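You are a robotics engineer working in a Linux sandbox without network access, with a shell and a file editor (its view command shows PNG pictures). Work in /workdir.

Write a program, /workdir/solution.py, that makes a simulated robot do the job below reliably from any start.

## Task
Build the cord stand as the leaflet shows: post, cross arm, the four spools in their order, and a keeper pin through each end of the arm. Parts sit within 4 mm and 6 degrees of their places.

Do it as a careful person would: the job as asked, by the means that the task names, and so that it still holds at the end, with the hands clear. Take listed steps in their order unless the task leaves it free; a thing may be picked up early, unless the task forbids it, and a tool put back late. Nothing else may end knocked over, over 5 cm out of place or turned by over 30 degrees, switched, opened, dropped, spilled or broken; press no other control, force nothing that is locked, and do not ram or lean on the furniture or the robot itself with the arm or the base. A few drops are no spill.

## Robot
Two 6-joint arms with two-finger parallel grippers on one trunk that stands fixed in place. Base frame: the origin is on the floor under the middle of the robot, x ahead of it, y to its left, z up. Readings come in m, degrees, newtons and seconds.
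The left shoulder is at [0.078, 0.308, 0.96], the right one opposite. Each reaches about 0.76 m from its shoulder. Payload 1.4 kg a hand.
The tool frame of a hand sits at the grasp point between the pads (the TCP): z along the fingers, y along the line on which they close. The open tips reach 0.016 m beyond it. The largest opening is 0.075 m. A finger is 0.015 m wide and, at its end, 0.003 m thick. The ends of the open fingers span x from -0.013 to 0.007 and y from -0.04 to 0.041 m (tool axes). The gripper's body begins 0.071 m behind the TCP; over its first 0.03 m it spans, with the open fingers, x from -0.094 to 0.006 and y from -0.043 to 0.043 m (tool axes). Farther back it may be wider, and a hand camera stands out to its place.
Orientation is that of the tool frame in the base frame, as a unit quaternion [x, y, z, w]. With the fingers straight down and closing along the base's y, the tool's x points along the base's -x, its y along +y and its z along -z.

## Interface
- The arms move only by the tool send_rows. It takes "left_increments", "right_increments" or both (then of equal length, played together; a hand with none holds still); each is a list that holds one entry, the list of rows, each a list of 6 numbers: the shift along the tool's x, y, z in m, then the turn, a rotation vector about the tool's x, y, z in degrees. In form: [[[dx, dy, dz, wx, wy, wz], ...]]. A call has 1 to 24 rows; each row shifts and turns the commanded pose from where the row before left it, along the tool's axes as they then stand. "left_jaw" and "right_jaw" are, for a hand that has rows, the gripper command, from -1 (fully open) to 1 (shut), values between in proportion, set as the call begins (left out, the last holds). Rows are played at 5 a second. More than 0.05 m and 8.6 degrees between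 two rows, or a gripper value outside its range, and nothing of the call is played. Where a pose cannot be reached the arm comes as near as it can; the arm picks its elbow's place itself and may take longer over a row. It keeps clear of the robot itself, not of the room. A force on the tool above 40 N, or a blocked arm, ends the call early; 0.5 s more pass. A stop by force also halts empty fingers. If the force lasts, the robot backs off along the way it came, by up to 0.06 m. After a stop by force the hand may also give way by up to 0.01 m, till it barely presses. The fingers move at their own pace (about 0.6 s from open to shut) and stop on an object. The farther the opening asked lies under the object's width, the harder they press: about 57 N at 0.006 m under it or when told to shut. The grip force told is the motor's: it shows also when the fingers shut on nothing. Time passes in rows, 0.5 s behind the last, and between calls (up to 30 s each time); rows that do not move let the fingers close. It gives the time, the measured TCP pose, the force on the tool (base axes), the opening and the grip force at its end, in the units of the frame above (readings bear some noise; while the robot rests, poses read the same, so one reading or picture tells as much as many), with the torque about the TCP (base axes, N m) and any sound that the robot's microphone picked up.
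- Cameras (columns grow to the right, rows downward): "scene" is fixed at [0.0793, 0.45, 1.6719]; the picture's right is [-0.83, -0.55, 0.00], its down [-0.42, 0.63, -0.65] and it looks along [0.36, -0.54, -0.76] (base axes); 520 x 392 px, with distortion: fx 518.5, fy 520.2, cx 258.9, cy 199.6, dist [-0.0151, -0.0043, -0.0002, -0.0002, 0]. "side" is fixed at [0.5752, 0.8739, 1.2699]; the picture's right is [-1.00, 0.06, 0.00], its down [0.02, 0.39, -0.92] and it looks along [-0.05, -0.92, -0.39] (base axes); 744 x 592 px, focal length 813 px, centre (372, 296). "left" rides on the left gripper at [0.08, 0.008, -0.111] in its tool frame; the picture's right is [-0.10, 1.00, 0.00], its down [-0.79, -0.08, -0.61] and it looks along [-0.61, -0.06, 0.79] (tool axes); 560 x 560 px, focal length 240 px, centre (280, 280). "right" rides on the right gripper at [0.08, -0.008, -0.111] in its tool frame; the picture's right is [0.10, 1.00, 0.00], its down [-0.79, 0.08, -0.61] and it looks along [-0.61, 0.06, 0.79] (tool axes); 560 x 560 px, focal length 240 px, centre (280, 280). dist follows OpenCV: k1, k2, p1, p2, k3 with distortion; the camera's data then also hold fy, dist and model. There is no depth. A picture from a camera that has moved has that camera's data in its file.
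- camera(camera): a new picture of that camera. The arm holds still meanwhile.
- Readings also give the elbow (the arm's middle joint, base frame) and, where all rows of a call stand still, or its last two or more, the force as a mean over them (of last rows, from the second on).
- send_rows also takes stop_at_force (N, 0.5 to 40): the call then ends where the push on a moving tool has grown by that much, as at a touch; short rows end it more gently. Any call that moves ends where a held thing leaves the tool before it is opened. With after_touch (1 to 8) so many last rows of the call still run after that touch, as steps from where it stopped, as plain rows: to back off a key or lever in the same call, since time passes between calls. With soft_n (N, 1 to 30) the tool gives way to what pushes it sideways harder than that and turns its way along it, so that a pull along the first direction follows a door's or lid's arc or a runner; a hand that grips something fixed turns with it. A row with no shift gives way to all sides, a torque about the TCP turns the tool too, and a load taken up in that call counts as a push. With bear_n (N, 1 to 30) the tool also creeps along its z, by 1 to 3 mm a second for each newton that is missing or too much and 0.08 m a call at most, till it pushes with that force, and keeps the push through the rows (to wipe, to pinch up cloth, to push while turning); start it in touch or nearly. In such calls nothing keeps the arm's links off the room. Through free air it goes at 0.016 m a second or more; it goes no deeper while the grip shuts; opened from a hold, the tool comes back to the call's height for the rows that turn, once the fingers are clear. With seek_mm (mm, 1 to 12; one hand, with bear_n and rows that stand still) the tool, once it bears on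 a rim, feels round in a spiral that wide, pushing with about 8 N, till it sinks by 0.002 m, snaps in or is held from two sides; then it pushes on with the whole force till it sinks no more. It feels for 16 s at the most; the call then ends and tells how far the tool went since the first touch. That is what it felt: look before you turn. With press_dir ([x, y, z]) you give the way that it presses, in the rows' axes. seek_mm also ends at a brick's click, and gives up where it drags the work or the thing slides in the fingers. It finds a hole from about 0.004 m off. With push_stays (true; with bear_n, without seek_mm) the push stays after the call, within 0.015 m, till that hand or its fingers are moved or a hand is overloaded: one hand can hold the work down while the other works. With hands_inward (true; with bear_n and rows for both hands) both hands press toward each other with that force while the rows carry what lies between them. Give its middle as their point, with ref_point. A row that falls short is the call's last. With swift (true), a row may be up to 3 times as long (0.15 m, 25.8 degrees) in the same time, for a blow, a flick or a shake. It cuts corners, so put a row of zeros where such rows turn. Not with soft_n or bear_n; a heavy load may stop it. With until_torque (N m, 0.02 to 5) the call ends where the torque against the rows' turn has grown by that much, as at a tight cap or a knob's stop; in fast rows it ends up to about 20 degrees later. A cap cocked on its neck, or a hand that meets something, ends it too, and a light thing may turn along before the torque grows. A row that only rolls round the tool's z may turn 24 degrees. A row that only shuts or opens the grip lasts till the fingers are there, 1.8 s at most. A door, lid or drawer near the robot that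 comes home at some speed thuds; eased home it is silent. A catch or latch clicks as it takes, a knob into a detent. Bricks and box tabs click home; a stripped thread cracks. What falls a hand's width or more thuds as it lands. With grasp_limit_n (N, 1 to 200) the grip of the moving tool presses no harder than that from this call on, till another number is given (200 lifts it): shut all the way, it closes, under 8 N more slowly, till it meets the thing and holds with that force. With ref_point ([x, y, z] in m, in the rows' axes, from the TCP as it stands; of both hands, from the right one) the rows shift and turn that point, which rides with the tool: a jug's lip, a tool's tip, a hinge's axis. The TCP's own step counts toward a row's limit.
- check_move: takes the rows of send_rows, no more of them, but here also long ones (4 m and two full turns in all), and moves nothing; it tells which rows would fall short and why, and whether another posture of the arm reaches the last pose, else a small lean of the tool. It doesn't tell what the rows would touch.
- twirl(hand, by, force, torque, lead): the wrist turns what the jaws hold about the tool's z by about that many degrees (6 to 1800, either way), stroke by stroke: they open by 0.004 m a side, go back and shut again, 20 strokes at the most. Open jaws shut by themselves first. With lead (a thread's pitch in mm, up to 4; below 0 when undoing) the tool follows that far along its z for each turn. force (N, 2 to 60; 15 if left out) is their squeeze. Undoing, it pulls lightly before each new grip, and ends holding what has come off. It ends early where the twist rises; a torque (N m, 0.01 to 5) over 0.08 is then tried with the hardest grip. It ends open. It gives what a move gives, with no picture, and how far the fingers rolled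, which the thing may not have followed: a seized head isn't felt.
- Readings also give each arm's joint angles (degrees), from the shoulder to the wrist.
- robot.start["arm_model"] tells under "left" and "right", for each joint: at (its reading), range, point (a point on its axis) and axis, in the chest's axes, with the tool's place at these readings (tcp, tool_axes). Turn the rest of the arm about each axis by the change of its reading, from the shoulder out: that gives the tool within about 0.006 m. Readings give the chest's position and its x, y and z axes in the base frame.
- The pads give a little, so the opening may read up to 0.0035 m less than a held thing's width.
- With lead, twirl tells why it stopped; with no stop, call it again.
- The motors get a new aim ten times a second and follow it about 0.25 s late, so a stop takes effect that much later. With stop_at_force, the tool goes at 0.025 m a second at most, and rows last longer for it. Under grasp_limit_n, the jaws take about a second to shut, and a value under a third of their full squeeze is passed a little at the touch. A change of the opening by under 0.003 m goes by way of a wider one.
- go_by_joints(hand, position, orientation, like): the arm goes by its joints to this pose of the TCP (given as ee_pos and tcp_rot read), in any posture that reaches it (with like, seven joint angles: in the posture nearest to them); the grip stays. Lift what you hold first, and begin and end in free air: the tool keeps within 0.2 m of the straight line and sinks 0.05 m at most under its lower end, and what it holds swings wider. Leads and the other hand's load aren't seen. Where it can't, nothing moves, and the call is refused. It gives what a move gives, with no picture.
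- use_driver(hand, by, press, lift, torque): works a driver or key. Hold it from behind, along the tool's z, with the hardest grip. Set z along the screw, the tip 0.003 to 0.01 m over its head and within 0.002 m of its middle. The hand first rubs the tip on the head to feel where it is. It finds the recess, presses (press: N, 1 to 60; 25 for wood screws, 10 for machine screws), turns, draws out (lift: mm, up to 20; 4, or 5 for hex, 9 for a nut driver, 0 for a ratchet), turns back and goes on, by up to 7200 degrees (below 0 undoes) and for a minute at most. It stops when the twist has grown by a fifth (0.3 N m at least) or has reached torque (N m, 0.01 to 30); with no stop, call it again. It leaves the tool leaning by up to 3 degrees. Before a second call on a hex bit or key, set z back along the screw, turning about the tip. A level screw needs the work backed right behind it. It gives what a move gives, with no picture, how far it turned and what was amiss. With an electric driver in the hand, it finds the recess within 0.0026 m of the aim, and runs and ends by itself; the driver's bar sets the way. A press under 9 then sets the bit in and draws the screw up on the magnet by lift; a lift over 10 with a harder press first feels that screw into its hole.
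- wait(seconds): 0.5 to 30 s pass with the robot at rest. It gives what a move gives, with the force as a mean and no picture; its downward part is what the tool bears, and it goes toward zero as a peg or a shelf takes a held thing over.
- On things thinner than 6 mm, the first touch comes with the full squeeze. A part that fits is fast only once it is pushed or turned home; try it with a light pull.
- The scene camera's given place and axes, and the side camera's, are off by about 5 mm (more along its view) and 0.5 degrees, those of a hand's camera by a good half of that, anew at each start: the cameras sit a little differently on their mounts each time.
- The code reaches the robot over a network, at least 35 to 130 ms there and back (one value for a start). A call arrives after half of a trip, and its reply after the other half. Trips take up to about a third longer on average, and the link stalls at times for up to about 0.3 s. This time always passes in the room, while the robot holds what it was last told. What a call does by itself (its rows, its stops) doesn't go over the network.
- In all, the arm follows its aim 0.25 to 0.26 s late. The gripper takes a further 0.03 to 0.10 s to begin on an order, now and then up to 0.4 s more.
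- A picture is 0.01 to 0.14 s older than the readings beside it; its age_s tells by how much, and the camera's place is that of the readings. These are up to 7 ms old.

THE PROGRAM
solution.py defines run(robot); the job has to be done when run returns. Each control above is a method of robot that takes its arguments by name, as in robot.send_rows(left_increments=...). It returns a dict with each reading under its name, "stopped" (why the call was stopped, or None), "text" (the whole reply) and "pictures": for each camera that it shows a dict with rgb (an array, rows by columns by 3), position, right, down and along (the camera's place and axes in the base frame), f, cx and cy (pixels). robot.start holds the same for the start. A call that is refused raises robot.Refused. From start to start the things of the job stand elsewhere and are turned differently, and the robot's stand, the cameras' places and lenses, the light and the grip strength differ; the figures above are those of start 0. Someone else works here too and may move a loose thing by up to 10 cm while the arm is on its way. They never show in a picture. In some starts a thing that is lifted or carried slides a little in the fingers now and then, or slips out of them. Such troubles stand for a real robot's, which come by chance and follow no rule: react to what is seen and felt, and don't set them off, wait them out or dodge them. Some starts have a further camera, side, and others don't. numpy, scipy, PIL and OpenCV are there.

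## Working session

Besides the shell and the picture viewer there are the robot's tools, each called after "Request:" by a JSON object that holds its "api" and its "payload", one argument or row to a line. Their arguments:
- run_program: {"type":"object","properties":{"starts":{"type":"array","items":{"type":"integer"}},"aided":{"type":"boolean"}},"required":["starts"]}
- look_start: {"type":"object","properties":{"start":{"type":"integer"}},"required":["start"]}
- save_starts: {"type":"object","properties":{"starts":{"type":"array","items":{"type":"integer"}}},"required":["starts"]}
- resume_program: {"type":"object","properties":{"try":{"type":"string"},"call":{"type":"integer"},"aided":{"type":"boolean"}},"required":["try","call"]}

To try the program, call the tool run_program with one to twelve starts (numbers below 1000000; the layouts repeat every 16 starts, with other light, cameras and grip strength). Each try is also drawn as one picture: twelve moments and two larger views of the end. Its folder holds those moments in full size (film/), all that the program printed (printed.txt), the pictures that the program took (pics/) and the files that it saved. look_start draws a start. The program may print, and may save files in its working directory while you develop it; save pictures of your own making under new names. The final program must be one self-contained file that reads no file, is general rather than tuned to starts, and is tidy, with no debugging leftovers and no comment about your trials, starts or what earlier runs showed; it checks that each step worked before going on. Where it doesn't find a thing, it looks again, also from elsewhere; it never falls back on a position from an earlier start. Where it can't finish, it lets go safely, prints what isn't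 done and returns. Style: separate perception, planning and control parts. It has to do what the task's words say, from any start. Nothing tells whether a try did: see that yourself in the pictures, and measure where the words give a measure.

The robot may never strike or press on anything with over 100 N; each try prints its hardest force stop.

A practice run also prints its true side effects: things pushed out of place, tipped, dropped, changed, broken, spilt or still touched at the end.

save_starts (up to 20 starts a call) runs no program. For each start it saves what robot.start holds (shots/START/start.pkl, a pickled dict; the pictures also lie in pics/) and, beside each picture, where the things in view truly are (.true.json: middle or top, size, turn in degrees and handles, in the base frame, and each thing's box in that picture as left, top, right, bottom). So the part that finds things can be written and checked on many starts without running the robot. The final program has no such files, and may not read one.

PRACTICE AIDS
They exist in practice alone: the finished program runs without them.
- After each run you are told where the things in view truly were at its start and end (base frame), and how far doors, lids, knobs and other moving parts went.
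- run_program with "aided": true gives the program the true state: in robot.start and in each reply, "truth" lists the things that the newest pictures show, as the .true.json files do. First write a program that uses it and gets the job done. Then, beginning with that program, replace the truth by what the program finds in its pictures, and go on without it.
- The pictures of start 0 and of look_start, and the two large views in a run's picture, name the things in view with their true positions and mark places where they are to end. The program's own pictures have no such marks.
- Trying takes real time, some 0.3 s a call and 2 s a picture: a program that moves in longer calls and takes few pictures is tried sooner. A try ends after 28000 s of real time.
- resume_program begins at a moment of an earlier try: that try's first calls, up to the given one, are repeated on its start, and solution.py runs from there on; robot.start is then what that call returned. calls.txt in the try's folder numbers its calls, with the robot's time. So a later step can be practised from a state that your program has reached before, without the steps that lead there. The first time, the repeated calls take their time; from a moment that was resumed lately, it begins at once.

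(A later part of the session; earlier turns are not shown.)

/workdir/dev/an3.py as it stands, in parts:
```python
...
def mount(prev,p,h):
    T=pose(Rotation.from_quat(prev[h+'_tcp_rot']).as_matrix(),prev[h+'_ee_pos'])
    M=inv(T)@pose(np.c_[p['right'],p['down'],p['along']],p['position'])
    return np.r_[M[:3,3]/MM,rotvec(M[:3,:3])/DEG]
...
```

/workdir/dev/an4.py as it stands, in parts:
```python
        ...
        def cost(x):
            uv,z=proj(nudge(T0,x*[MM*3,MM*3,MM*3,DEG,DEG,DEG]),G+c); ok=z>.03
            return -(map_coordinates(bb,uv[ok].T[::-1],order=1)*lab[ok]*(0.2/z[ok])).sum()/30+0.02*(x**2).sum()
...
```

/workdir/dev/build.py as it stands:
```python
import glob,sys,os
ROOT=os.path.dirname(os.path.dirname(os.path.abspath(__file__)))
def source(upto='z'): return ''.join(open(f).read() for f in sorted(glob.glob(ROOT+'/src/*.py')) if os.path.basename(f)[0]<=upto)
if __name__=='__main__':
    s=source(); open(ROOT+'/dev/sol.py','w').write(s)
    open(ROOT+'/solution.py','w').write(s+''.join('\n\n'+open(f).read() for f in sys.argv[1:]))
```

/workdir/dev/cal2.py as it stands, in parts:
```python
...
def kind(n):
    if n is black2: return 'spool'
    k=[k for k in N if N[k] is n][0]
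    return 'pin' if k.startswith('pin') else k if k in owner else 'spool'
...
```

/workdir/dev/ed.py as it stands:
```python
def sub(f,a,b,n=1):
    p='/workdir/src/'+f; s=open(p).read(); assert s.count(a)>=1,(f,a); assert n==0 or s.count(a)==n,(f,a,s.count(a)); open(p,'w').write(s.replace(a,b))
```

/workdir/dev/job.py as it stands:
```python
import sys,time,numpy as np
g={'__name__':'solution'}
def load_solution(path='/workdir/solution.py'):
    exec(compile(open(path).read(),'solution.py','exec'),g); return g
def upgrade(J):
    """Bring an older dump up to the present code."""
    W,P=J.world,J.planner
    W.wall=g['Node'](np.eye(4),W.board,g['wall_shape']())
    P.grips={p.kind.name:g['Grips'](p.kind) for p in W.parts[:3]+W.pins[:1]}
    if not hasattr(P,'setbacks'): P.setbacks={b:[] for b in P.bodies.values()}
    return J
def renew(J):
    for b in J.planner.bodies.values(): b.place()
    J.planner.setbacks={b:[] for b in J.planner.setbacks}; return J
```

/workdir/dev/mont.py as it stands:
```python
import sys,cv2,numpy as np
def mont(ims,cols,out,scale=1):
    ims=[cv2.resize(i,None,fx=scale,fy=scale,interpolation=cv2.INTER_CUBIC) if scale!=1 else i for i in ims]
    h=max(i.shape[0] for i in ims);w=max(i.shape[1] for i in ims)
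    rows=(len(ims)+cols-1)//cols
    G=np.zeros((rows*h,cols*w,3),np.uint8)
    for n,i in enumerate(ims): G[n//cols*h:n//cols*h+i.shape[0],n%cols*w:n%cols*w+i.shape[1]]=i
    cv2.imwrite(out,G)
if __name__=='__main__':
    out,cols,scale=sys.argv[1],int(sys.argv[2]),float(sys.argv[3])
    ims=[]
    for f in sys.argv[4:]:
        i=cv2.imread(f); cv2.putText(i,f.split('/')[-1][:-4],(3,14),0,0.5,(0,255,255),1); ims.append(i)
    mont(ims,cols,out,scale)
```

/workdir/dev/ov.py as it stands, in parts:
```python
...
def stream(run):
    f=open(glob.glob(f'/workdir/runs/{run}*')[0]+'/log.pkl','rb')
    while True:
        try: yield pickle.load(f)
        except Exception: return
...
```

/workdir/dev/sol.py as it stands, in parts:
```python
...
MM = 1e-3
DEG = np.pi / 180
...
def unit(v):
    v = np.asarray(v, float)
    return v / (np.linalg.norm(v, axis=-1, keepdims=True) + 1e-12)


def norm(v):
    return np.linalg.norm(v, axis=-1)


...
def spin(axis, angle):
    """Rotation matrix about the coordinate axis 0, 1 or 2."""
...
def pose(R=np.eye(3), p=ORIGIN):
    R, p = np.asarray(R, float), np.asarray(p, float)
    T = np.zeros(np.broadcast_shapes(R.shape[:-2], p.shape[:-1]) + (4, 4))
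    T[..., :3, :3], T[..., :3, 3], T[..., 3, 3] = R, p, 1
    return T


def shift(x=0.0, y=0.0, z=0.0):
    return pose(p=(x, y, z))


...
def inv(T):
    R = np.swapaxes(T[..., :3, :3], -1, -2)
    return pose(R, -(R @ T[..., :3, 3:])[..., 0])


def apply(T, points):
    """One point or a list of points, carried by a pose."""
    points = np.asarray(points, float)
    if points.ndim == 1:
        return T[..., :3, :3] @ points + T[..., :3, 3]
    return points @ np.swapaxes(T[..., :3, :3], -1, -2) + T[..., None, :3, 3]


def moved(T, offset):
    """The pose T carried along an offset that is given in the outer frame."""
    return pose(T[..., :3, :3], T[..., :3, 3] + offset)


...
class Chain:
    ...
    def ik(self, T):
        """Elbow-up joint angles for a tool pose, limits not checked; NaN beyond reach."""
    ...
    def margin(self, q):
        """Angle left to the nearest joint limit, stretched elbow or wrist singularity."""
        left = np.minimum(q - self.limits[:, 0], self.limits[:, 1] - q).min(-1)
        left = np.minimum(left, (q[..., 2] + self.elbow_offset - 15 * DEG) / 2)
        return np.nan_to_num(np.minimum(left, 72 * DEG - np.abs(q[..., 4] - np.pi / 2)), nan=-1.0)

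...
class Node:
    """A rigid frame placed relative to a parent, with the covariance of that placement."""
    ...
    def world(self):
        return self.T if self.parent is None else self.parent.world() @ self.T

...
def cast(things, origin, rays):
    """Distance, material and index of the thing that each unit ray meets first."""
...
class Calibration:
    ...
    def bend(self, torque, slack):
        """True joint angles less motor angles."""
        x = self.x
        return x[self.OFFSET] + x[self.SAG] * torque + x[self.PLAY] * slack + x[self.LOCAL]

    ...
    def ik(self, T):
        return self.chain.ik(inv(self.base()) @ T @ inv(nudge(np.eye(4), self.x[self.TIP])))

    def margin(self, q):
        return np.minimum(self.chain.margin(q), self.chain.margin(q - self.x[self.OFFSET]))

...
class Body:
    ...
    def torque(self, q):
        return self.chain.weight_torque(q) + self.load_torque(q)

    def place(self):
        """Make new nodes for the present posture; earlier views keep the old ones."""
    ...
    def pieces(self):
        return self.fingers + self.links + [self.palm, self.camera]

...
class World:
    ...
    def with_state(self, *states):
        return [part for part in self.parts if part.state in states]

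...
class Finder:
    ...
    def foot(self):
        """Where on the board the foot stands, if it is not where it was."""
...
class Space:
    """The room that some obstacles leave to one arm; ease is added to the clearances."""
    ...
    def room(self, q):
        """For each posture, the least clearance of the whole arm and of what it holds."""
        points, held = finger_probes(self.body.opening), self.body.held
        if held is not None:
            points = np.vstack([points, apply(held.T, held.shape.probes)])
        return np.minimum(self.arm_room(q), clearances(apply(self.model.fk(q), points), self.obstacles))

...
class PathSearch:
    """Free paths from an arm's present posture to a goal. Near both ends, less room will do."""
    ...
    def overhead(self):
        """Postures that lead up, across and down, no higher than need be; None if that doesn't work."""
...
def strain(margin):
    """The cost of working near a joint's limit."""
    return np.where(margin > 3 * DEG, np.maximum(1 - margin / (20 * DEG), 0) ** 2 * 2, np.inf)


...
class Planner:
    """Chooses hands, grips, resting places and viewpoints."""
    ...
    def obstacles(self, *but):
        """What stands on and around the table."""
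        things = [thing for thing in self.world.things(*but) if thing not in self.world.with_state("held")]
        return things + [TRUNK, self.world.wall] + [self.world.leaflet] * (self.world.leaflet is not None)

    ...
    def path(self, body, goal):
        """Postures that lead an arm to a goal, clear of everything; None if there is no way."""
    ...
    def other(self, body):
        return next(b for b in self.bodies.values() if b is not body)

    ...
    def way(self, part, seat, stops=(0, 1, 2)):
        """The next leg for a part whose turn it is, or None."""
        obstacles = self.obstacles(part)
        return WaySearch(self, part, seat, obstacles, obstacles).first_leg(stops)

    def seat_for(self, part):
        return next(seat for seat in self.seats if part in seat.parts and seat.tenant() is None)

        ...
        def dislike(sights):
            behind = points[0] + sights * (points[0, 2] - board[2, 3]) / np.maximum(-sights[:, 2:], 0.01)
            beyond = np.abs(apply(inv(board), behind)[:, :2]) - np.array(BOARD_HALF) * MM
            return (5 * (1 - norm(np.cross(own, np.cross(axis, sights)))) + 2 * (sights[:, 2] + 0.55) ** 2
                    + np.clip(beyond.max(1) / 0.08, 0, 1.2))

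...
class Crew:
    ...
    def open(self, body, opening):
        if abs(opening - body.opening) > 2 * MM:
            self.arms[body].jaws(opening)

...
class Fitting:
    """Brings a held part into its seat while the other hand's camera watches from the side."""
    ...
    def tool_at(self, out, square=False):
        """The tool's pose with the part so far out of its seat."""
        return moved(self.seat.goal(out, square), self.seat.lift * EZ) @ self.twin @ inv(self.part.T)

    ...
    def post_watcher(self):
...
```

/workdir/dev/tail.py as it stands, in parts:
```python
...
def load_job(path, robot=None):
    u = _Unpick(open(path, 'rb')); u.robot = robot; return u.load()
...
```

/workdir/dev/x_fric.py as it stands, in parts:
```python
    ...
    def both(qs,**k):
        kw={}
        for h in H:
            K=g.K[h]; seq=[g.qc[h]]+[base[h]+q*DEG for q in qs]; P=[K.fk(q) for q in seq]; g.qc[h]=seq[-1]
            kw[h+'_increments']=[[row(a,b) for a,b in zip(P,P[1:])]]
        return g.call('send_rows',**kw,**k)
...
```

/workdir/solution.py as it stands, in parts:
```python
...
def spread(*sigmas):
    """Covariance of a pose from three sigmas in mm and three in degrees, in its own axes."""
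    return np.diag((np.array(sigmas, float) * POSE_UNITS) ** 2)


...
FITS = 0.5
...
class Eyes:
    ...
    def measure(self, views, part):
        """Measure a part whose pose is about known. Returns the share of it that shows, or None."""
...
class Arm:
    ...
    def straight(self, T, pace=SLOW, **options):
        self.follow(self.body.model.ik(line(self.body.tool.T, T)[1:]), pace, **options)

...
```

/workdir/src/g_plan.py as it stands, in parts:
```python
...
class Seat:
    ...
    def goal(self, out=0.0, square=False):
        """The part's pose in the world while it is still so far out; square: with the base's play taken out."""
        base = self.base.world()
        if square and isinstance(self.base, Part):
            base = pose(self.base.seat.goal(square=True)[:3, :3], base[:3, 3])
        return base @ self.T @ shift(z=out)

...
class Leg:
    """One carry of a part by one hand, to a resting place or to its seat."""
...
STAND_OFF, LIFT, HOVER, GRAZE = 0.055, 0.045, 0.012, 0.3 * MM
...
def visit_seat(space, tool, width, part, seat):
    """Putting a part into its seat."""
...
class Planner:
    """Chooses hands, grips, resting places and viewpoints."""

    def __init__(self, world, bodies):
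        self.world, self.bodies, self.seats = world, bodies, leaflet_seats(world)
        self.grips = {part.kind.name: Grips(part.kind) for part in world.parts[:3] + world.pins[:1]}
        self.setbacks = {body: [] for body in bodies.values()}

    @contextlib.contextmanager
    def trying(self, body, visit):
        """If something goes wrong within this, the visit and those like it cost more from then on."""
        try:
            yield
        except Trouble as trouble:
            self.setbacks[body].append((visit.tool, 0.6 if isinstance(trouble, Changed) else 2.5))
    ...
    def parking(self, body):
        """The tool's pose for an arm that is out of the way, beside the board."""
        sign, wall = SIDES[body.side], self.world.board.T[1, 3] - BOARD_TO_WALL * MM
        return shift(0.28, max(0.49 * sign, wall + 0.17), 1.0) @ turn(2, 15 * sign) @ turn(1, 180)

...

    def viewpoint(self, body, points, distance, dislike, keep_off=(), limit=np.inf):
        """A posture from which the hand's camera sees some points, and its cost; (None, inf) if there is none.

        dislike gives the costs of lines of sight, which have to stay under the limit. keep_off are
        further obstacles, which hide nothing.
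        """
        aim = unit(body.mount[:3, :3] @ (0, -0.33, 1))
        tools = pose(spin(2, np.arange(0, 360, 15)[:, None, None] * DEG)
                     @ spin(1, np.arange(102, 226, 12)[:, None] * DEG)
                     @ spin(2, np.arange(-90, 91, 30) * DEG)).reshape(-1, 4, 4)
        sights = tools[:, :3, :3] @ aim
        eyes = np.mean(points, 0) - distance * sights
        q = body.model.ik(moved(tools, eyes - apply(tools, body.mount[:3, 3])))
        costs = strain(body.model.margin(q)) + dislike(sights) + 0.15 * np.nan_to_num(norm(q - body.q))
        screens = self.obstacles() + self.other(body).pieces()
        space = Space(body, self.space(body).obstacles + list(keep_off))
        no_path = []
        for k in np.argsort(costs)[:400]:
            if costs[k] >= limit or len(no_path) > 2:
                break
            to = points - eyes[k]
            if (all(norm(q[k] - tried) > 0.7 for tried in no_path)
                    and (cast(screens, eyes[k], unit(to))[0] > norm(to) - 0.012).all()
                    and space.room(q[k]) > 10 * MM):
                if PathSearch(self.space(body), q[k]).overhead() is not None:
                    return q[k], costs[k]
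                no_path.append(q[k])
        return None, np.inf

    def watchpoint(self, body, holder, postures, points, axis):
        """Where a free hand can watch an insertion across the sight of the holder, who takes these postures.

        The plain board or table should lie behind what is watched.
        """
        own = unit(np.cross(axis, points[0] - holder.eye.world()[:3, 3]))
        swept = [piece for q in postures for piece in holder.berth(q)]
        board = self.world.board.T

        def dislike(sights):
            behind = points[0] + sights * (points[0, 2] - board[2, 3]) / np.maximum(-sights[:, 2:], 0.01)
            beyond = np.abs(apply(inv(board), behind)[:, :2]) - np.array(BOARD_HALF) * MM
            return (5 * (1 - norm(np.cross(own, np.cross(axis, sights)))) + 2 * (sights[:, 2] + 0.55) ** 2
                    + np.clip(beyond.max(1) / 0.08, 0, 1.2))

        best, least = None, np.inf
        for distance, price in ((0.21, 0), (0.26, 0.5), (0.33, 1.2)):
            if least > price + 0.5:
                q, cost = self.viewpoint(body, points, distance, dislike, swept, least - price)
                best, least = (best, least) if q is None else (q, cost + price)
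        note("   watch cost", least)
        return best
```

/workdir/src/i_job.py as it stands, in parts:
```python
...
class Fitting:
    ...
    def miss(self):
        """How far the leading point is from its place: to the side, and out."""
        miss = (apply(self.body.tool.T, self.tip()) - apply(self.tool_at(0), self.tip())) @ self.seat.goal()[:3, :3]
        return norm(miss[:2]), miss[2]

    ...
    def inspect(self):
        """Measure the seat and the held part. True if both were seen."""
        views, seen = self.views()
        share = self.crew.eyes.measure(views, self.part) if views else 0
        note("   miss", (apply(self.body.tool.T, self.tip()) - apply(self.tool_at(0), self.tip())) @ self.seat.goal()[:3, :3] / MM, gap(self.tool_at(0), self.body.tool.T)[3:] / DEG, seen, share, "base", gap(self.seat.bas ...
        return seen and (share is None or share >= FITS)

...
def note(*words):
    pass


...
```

```bash
cd /workdir/dev && cat > t_watch.py <<'E'
import sys,collections; sys.path.insert(0,'/workdir/dev')
from job import *
load_solution(); globals().update({k:v for k,v in g.items() if not k.startswith('__')})
def why(self, body, points, distance, dislike, keep_off=(), limit=np.inf):
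        aim = unit(body.mount[:3, :3] @ (0, -0.33, 1))
        tools = pose(spin(2, np.arange(0, 360, 15)[:, None, None] * DEG) @ spin(1, np.arange(102, 226, 12)[:, None] * DEG) @ spin(2, np.arange(-90, 91, 30) * DEG)).reshape(-1, 4, 4)
        sights = tools[:, :3, :3] @ aim
        eyes = np.mean(points, 0) - distance * sights
        q = body.model.ik(moved(tools, eyes - apply(tools, body.mount[:3, 3])))
        costs = strain(body.model.margin(q)) + dislike(sights) + 0.15 * np.nan_to_num(norm(q - body.q))
        space = Space(body, self.space(body).obstacles + list(keep_off)); C=collections.Counter(); good=[]
        for n,k in enumerate(np.argsort(costs)):
            if costs[k]==np.inf: break
            to=points-eyes[k]
            a=(cast(self.obstacles(), eyes[k], unit(to))[0] > norm(to) - 0.012).all(); b=(cast(self.other(body).pieces(), eyes[k], unit(to))[0] > norm(to) - 0.012).all()
            r=space.room(q[k])>10*MM
            C['hid_thing'*(not a),'hid_holder'*(not b),'room'*(not r)]+=1
            if a and b and r and len(good)<6: good.append((n,round(costs[k],1),sights[k].round(2).tolist(),PathSearch(self.space(body), q[k]).overhead() is not None))
        print(distance,sum(C.values()),dict(C)); [print('     ',x) for x in good]
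        return None,np.inf
for f in sys.argv[1:]:
    J=load_job(f); P=J.planner; p=J.world.with_state('held')[0]; seat=P.seat_for(p); leg=P.way(p,seat,(0,))
    F=Fitting(J.crew,p,leg,seat); print(f,p.name,leg.body.side,leg.body.tool.T[:3].round(2).tolist(),J.world.foot.world()[:3,3])
    Planner.viewpoint=why; F.post_watcher()
E
python t_watch.py ../runs/024_start133/job_155_t.pkl ../runs/024_start138/job_210_t.pkl 2>&1 | cut -c1-330
```

```text
../runs/024_start133/job_155_t.pkl cross arm right [[-0.21, -0.66, 0.72, 0.43], [-0.96, 0.0, -0.28, -0.09], [0.19, -0.75, -0.64, 0.94]] [ 0.4 -0.1  0.7]
0.21 277 {('', 'hid_holder', 'room'): 102, ('', '', 'room'): 175}
0.26 257 {('', 'hid_holder', 'room'): 104, ('', '', 'room'): 153}
0.33 239 {('', 'hid_holder', 'room'): 110, ('', '', 'room'): 129}
[  0    0s p00]    watch cost inf
[  0    0s p00] watcher False False
../runs/024_start138/job_210_t.pkl black spool left [[-0.09, 0.49, 0.87, 0.47], [0.99, -0.01, 0.11, 0.25], [0.06, 0.87, -0.49, 0.91]] [0.5 0.1 0.8]
0.21 158 {('', '', 'room'): 57, ('', 'hid_holder', 'room'): 72, ('hid_thing', '', 'room'): 29}
0.26 162 {('', '', 'room'): 55, ('', 'hid_holder', 'room'): 75, ('hid_thing', '', 'room'): 32}
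0.33 157 {('', '', 'room'): 48, ('', 'hid_holder', 'room'): 74, ('hid_thing', '', 'room'): 24, ('', '', ''): 9, ('', 'hid_holder', ''): 2}
      (57, np.float64(5.1), [0.68, 0.73, 0.13], True)
      (65, np.float64(5.2), [0.71, 0.7, -0.0], True)
      (71, np.float64(5.3), [0.61, 0.79, 0.1], True)
      (75, np.float64(5.4), [0.68, 0.73, -0.08], True)
      (79, np.float64(5.5), [0.67, 0.74, -0.06], False)
      (86, np.float64(5.5), [0.55, 0.83, 0.07], True)
[  0    0s p00]    watch cost inf
[  0    0s p00] watcher False False
```

```bash
cd /workdir/dev && cat > /tmp/e.py <<'E'
import sys; sys.path.insert(0,'/workdir/dev')
from ed import sub
sub('g_plan.py','''    def viewpoint(self, body, points, distance, dislike, keep_off=(), limit=np.inf):''','''    def viewpoint(self, body, points, distance, dislike, keep_off=(), limit=np.inf, spot=(0, -0.33)):''')
sub('g_plan.py','''        further obstacles, which hide nothing.
        """
        aim = unit(body.mount[:3, :3] @ (0, -0.33, 1))''','''        further obstacles, which hide nothing. spot is where the points are to show, in focal lengths
        from the picture's middle.
        """
        aim = unit(body.mount[:3, :3] @ (*spot, 1))''')
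E
python /tmp/e.py; cd ..; python dev/build.py dev/tail.py; cd dev; cat > t_watch2.py <<'E'
import sys,collections,pickle; sys.path.insert(0,'/workdir/dev')
from job import *
load_solution(); g['note']=lambda *a:None; globals().update({k:v for k,v in g.items() if not k.startswith('__')})
from multiprocessing import Pool
J=load_job('../runs/024_start138/job_210_t.pkl'); P=J.planner; W=J.world; renew(J)
def put(body,T):
    q=body.model.ik(T); body.motors=q-body.model.bend(body.torque(q),body.slack); body.place()
def case(seed):
    r=np.random.default_rng(seed)
    W.board.T=shift(r.choice([.425,.475,.525]),r.choice([-.125,-.075,-.025,.025,.075]),W.board.T[2,3])
    k=r.integers(8); seat=P.seats[k]
    for b in P.bodies.values(): b.held=None; b.opening=.06; put(b,P.parking(b))
    for p in W.parts: p.state,p.parent,p.seat='lost',None,None
    for s,p in zip(P.seats[:k],W.parts): p.T,p.parent,p.state,p.seat=s.T,s.base,'built',s
    part=W.parts[k]; G=P.grips[part.kind.name]
    for _ in range(300):
        body=list(P.bodies.values())[r.integers(2)]; i=r.integers(len(G.T)); place=seat.goal()@part.kind.twins[r.integers(len(part.kind.twins))]
        tool=place@G.T[i]
        if not G.fits[i] or G.cost[i]>.6 or tool[2,2]>.35: continue
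        v=visit_seat(Space(body,P.obstacles(part)),tool,G.width[i],Node(place,None,part.shape),seat)
        if v.cost<1.2: break
    else: return None
    part.T,part.state,body.held,body.opening=inv(G.T[i]),'held',part,G.width[i]; part.parent=body.tool
    F=Fitting(J.crew,part,Leg(body,G.width[i],v,v,place,place,True,0),seat); T=F.tool_at(seat.depth+HOVER+.01)
    if np.isnan(body.model.ik(T)).any(): return None
    put(body,T); return F
OPT=[(d,s) for d in (.21,.26,.33,.42) for s in ((0,-.33),(.6,-.33),(-.6,-.33),(0,-.75))]
def one(seed):
    F=case(seed)
    if F is None: return None
    out=[]; vp=Planner.viewpoint
    def spy(s,body,points,distance,dislike,keep,*a,**k):
        if not out:
            for d,spot in OPT: out.append(vp(s,body,points,d,dislike,keep,spot=spot)[1])
        return None,np.inf
    Planner.viewpoint=spy; F.post_watcher(); Planner.viewpoint=vp
    return seed,F.seat.name,F.body.side,out
if __name__=='__main__':
    R=[r for r in Pool(2).map(one,range(160),4) if r]; pickle.dump((OPT,R),open('/tmp/watch.pkl','wb'))
    C=np.array([r[3] for r in R]); old=(C[:,[0,4,8]]+[0,.5,1.2]).min(1); none=old==np.inf
    print(len(R),'none',none.sum(),'still none',(C.min(1)==np.inf).sum())
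    for o,c in zip(OPT,C.T): print(o,(c[none]<np.inf).sum(),np.median(c[none&(c<np.inf)]) if (c[none]<np.inf).any() else '')
    print([(r[0],r[1],r[2]) for r,c in zip(R,C) if c.min()==np.inf])
E
time timeout 560 python t_watch2.py
```

```text
141 none 9 still none 0
(0.21, (0, -0.33)) 0 
(0.21, (0.6, -0.33)) 4 0.8505499407749889
(0.21, (-0.6, -0.33)) 4 0.9166525527090459
(0.21, (0, -0.75)) 3 2.207092826196117
(0.26, (0, -0.33)) 0 
(0.26, (0.6, -0.33)) 5 1.0276150869512362
(0.26, (-0.6, -0.33)) 5 1.1550339742427282
(0.26, (0, -0.75)) 4 2.6952182152617725
(0.33, (0, -0.33)) 0 
(0.33, (0.6, -0.33)) 8 2.3687859523704384
(0.33, (-0.6, -0.33)) 8 2.166086900144926
(0.33, (0, -0.75)) 8 3.036293902623137
(0.42, (0, -0.33)) 8 2.8852720817085107
(0.42, (0.6, -0.33)) 9 2.671614402286321
(0.42, (-0.6, -0.33)) 9 2.4365514861497606
(0.42, (0, -0.75)) 6 3.360640950622349
[]
real	6m21.016s
user	12m35.217s
sys	0m0.151s
```

```bash
cd /workdir/dev && cat > /tmp/e.py <<'E'
import sys; sys.path.insert(0,'/workdir/dev')
from ed import sub
sub('g_plan.py','limit=np.inf, spot=(0, -0.33)):','limit=np.inf, aside=0.0):')
sub('g_plan.py','''        further obstacles, which hide nothing. spot is where the points are to show, in focal lengths
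        from the picture's middle.
        """
        aim = unit(body.mount[:3, :3] @ (*spot, 1))''','''        further obstacles, which hide nothing. aside is how far right of the picture's middle the points
        are to show, in focal lengths.
        """
        aim = unit(body.mount[:3, :3] @ (aside, -0.33, 1))''')
sub('g_plan.py','''        for distance, price in ((0.21, 0), (0.26, 0.5), (0.33, 1.2)):
            if least > price + 0.5:
                q, cost = self.viewpoint(body, points, distance, dislike, swept, least - price)
''','''        for distance, aside, price in self.WATCHING:
            if least > price + 0.5:
                q, cost = self.viewpoint(body, points, distance, dislike, swept, least - price, aside)
''')
sub('g_plan.py','''    """Chooses hands, grips, resting places and viewpoints."""
''','''    """Chooses hands, grips, resting places and viewpoints."""

    # Ways to watch an insertion: the distance, how far aside it shows in the picture, and the price of that.
    WATCHING = ((0.21, 0, 0), (0.26, 0, 0.5), (0.33, 0, 1.2), (0.26, 0.6, 2.5), (0.26, -0.6, 2.5),
                (0.33, 0.6, 3.2), (0.33, -0.6, 3.2), (0.42, 0, 4), (0.42, 0.6, 4.5), (0.42, -0.6, 4.5))
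''')
sub('g_plan.py','''                best, least = (best, least) if q is None else (q, cost + price)
''','''                best, least = (best, least) if q is None else (q, cost + price)
                note("   watch from", distance, aside, cost) if q is not None and price > 2 else None
''')
E
python /tmp/e.py; grep -n "def views" -A18 ../src/i_job.py | cut -c1-170; grep -n "def enter" -A12 ../src/i_job.py
cat > /tmp/l2.py <<'E'
import sys; sys.path.insert(0,'/workdir/dev')
import ov, numpy as np
np.set_printoptions(precision=0,suppress=True,linewidth=200)
n=0
for a,b,c in ov.stream('024_start129'):
    if a=='command' and n==99: print(c[1][:,:3,3][:24].T*1000)
    if a in('camera','send_rows','go_by_joints'):
        n+=1
        if 98<=n<=101: print(n,a,np.array(c['left_ee_pos'])*1000)
        if n>101: break
E
python /tmp/l2.py; ls ../runs/024_start129/pics | sed -n '35,42p' | tr '\n' ' '
```

```text
254:    def views(self):
255-        """New pictures, and whether the thing that carries the seat showed in them."""
256-        views = []
257-        for body in filter(None, (self.body, self.watcher)):
258-            with contextlib.suppress(Trouble):
259-                views.append(self.crew.look(body))
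260-        if not views or self.seat.base not in self.crew.world.parts:
261-            return views, bool(views)
262-        return views, (self.crew.eyes.measure(views, self.seat.base) or 0) >= FITS
263-
264-    def inspect(self):
265-        """Measure the seat and the held part. True if both were seen."""
266-        views, seen = self.views()
267-        share = self.crew.eyes.measure(views, self.part) if views else 0
268-        note("   miss", (apply(self.body.tool.T, self.tip()) - apply(self.tool_at(0), self.tip())) @ self.seat.goal()[:3, :3] / MM, gap(self.tool_at(0), self.body.too
269-        return seen and (share is None or share >= FITS)
270-
271-    def post_watcher(self):
272-        crew, seat, other = self.crew, self.seat, self.crew.planner.other(self.body)
299:    def enter(self):
300-        """Try to go in; True if the pictures show that the part did."""
301-        seat = self.seat
302-        self.part.seat = seat
303-        self.arm.straight(self.tool_at(seat.depth - 10 * MM), 4 * MM, touching=True)
304-        self.crew.world.foot.cov += spread(0.3, 0.3, 0, 0, 0, 0.2)
305-        note("entered", np.array(self.miss()) / MM, self.body.force)
306-        seen = self.inspect()
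307-        aside, out = self.miss()
308-        return seen and out < seat.depth - 6 * MM and aside < 5 * MM
309-
310-    def draw_back(self, clear):
311-        """Move straight out of the seat until the leading point is so far clear of its mouth."""
98 send_rows [304.  93. 766.]
99 send_rows [307.  92. 812.]
[[314. 316. 321. 322. 321. 317. 311. 319. 326. 334. 341. 349. 357. 365. 372. 380. 388. 396. 403. 411. 418. 424. 430. 436.]
 [ 87.  85.  86.  86.  87.  90.  95.  81.  73.  66.  58.  50.  42.  33.  25.  16.   6.  -4. -14. -24. -35. -46. -58. -70.]
 [827. 840. 858. 886. 916. 945. 974. 961. 958. 955. 953. 950. 948. 946. 944. 942. 941. 940. 940. 940. 940. 941. 942. 944.]]
100 send_rows [352.  44. 946.]
101 go_by_joints [349.  45. 945.]
050_left.json 050_left.png 053_right.json 053_right.png 054_left.json 054_left.png 059_right.json 059_right.png 
```

```bash
cd /workdir/dev && cat > /tmp/e.py <<'E'
import sys; sys.path.insert(0,'/workdir/dev')
from ed import sub
sub('i_job.py','''        """New pictures, and whether the thing that carries the seat showed in them."""''',
 '''        """New pictures, and whether they agree with where the thing that carries the seat is taken to be."""''')
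sub('i_job.py','''        return views, (self.crew.eyes.measure(views, self.seat.base) or 0) >= FITS
''','''        share = self.crew.eyes.measure(views, self.seat.base)
        return views, share is None or share >= FITS
''')
sub('i_job.py','''        """Measure the seat and the held part. True if both were seen."""''','''        """Measure the seat and the held part. True if the pictures agree with both."""''')
sub('i_job.py','''        """Try to go in; True if the pictures show that the part did."""
        seat = self.seat
        self.part.seat = seat
        self.arm.straight(self.tool_at(seat.depth - 10 * MM), 4 * MM, touching=True)
        self.crew.world.foot.cov += spread(0.3, 0.3, 0, 0, 0, 0.2)
        note("entered", np.array(self.miss()) / MM, self.body.force)
        seen = self.inspect()
        aside, out = self.miss()
        return seen and out < seat.depth - 6 * MM and aside < 5 * MM
''','''        """Try to go in, and go on if the part has only begun to. True if the pictures show that it is in."""
        seat = self.seat
        self.part.seat = seat
        for stroke in (10 * MM, 14 * MM):
            self.arm.straight(self.tool_at(max(seat.depth - stroke, seat.let_go)), 4 * MM, touching=True)
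            self.crew.world.foot.cov += spread(0.3, 0.3, 0, 0, 0, 0.2)
            note("entered", np.array(self.miss()) / MM, self.body.force)
            seen = self.inspect()
            aside, out = self.miss()
            if not (seen and 3 * MM < seat.depth - out <= 6 * MM and aside < 3 * MM):
                break
        return seen and seat.depth - out > 6 * MM and aside < 5 * MM
''')
E
python /tmp/e.py; cd ..; python dev/final.py && cp solution.py v/final_4.py; python dev/build.py dev/tail.py; grep -E "TROUBLE|deliver|fetch|find cross" runs/024_start126/notes.txt | head -30 | cut -c1-140
```

```text
2805 lines
never read: ['_', '_arm', '_pin', '_post', '_spool']
[ 18   39s p08] find cross arm  True [146.6 -92.3  10. ]
[ 18   39s p08] fetch post right True 0.1 width 22.0 0.0 0.0
[ 27   84s p10] deliver post ('right', True, np.float64(0.0))
[ 69  171s p24] fetch cross arm right True 1.58 width 12.0 0.0 0.0
[ 79  193s p26] deliver cross arm ('right', True, np.float64(0.2))
[152  276s p64] TROUBLE the cross arm did not enter
[153  278s p64] deliver cross arm ('right', True, np.float64(2.4))
[220  354s p102] TROUBLE the cross arm did not enter
[221  355s p102] deliver cross arm ('right', np.False_, np.float64(3.2))
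[230  375s p104] fetch cross arm right True 0.16 width 34.0 0.0 0.02
[233  381s p105] find cross arm near True [  28.8 -137.2   19.5]
[233  381s p105] TROUBLE the cross arm lies otherwise than planned
[233  381s p105] TROUBLE the cross arm can't be reached
[236  386s p107] find cross arm  True [  33.4 -153.9   20.8]
[236  386s p107] fetch cross arm right True 3.46 width 12.0 1.57 0.0
[239  394s p108] find cross arm near True [  28.6 -123.7   16.3]
[239  394s p108] TROUBLE the cross arm lies otherwise than planned
[239  394s p108] fetch cross arm right False 6.16 width 38.0 0.0 0.0
[242  403s p109] find cross arm near True [  29.  -138.    19.8]
[242  403s p109] TROUBLE the cross arm lies otherwise than planned
[242  403s p109] fetch cross arm right True 0.82 width 34.0 0.0 0.0
[252  422s p111] deliver cross arm ('right', True, np.float64(0.2))
[274  461s p121] fetch red spool left True 0.02 width 44.0 0.0 0.02
[286  486s p123] deliver red spool ('left', True, np.float64(0.0))
[307  527s p128] fetch black spool left True 1.39 width 44.0 1.3 0.0
[321  554s p130] deliver black spool ('left', True, np.float64(0.0))
[349  603s p140] fetch blue spool left True 0.4 width 44.0 0.0 0.0
[363  628s p142] deliver blue spool ('left', True, np.float64(0.0))
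[393  679s p154] fetch green spool left True 0.12 width 44.0 0.0 0.04
[401  696s p156] deliver green spool ('left', True, np.float64(0.0))
```

```bash
cd /workdir && awk '/^\[22[1-9]|^\[23[0-9]|^\[24[0-6]/' runs/024_start126/notes.txt | grep -v "spool\|pin" | cut -c1-150; python dev/ov.py 024_start126 104 105 107 108 109 110; python -c "
import cv2; im=cv2.imread('/workdir/v/ov.png'); print(im.shape)"
```

```text
[221  355s p102]    jaws right 11.3
[221  355s p102] deliver cross arm ('right', np.False_, np.float64(3.2))
[224  365s p103] look right True 0.85 1385 [ 0.1  0.5  0.3 -0.1 -0.  -0.1]
[230  375s p104]       measure cross arm loose 0.8 574 [ 0.   2.1 -4.1  0.8  0.1  1.3]
[230  375s p104] fetch cross arm right True 0.16 width 34.0 0.0 0.02
[233  381s p105]       measure cross arm loose 0.7 807 [-1.3  0.9  0.4 -0.5 -0.7 -1.8]
[233  381s p105]       colours cross arm 0.83 False
[233  381s p105] find cross arm near True [  28.8 -137.2   19.5]
[233  381s p105] TROUBLE the cross arm lies otherwise than planned
[233  381s p105] TROUBLE the cross arm can't be reached
[235  386s p106] look scene True 0.87 320 [0. 0. 0. 0. 0. 0.]
[236  386s p107] look side True 0.94 996 [0. 0. 0. 0. 0. 0.]
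[236  386s p107] find cross arm  True [  33.4 -153.9   20.8]
[236  386s p107] fetch cross arm right True 3.46 width 12.0 1.57 0.0
[239  394s p108]       measure cross arm loose 0.53 700 [  1.4   6.6  -0.6 -15.3   6.   -2.2]
[239  394s p108]       colours cross arm -0.1 False
[239  394s p108] find cross arm near True [  28.6 -123.7   16.3]
[239  394s p108] TROUBLE the cross arm lies otherwise than planned
[239  394s p108] fetch cross arm right False 6.16 width 38.0 0.0 0.0
[242  403s p109]       measure cross arm loose 0.31 758 [0. 0. 0. 0. 0. 0.]
[242  403s p109]       colours cross arm -0.23 False
[242  403s p109] find cross arm near True [  29.  -138.    19.8]
[242  403s p109] TROUBLE the cross arm lies otherwise than planned
[242  403s p109] fetch cross arm right True 0.82 width 34.0 0.0 0.0
(1120, 1680, 3)
```

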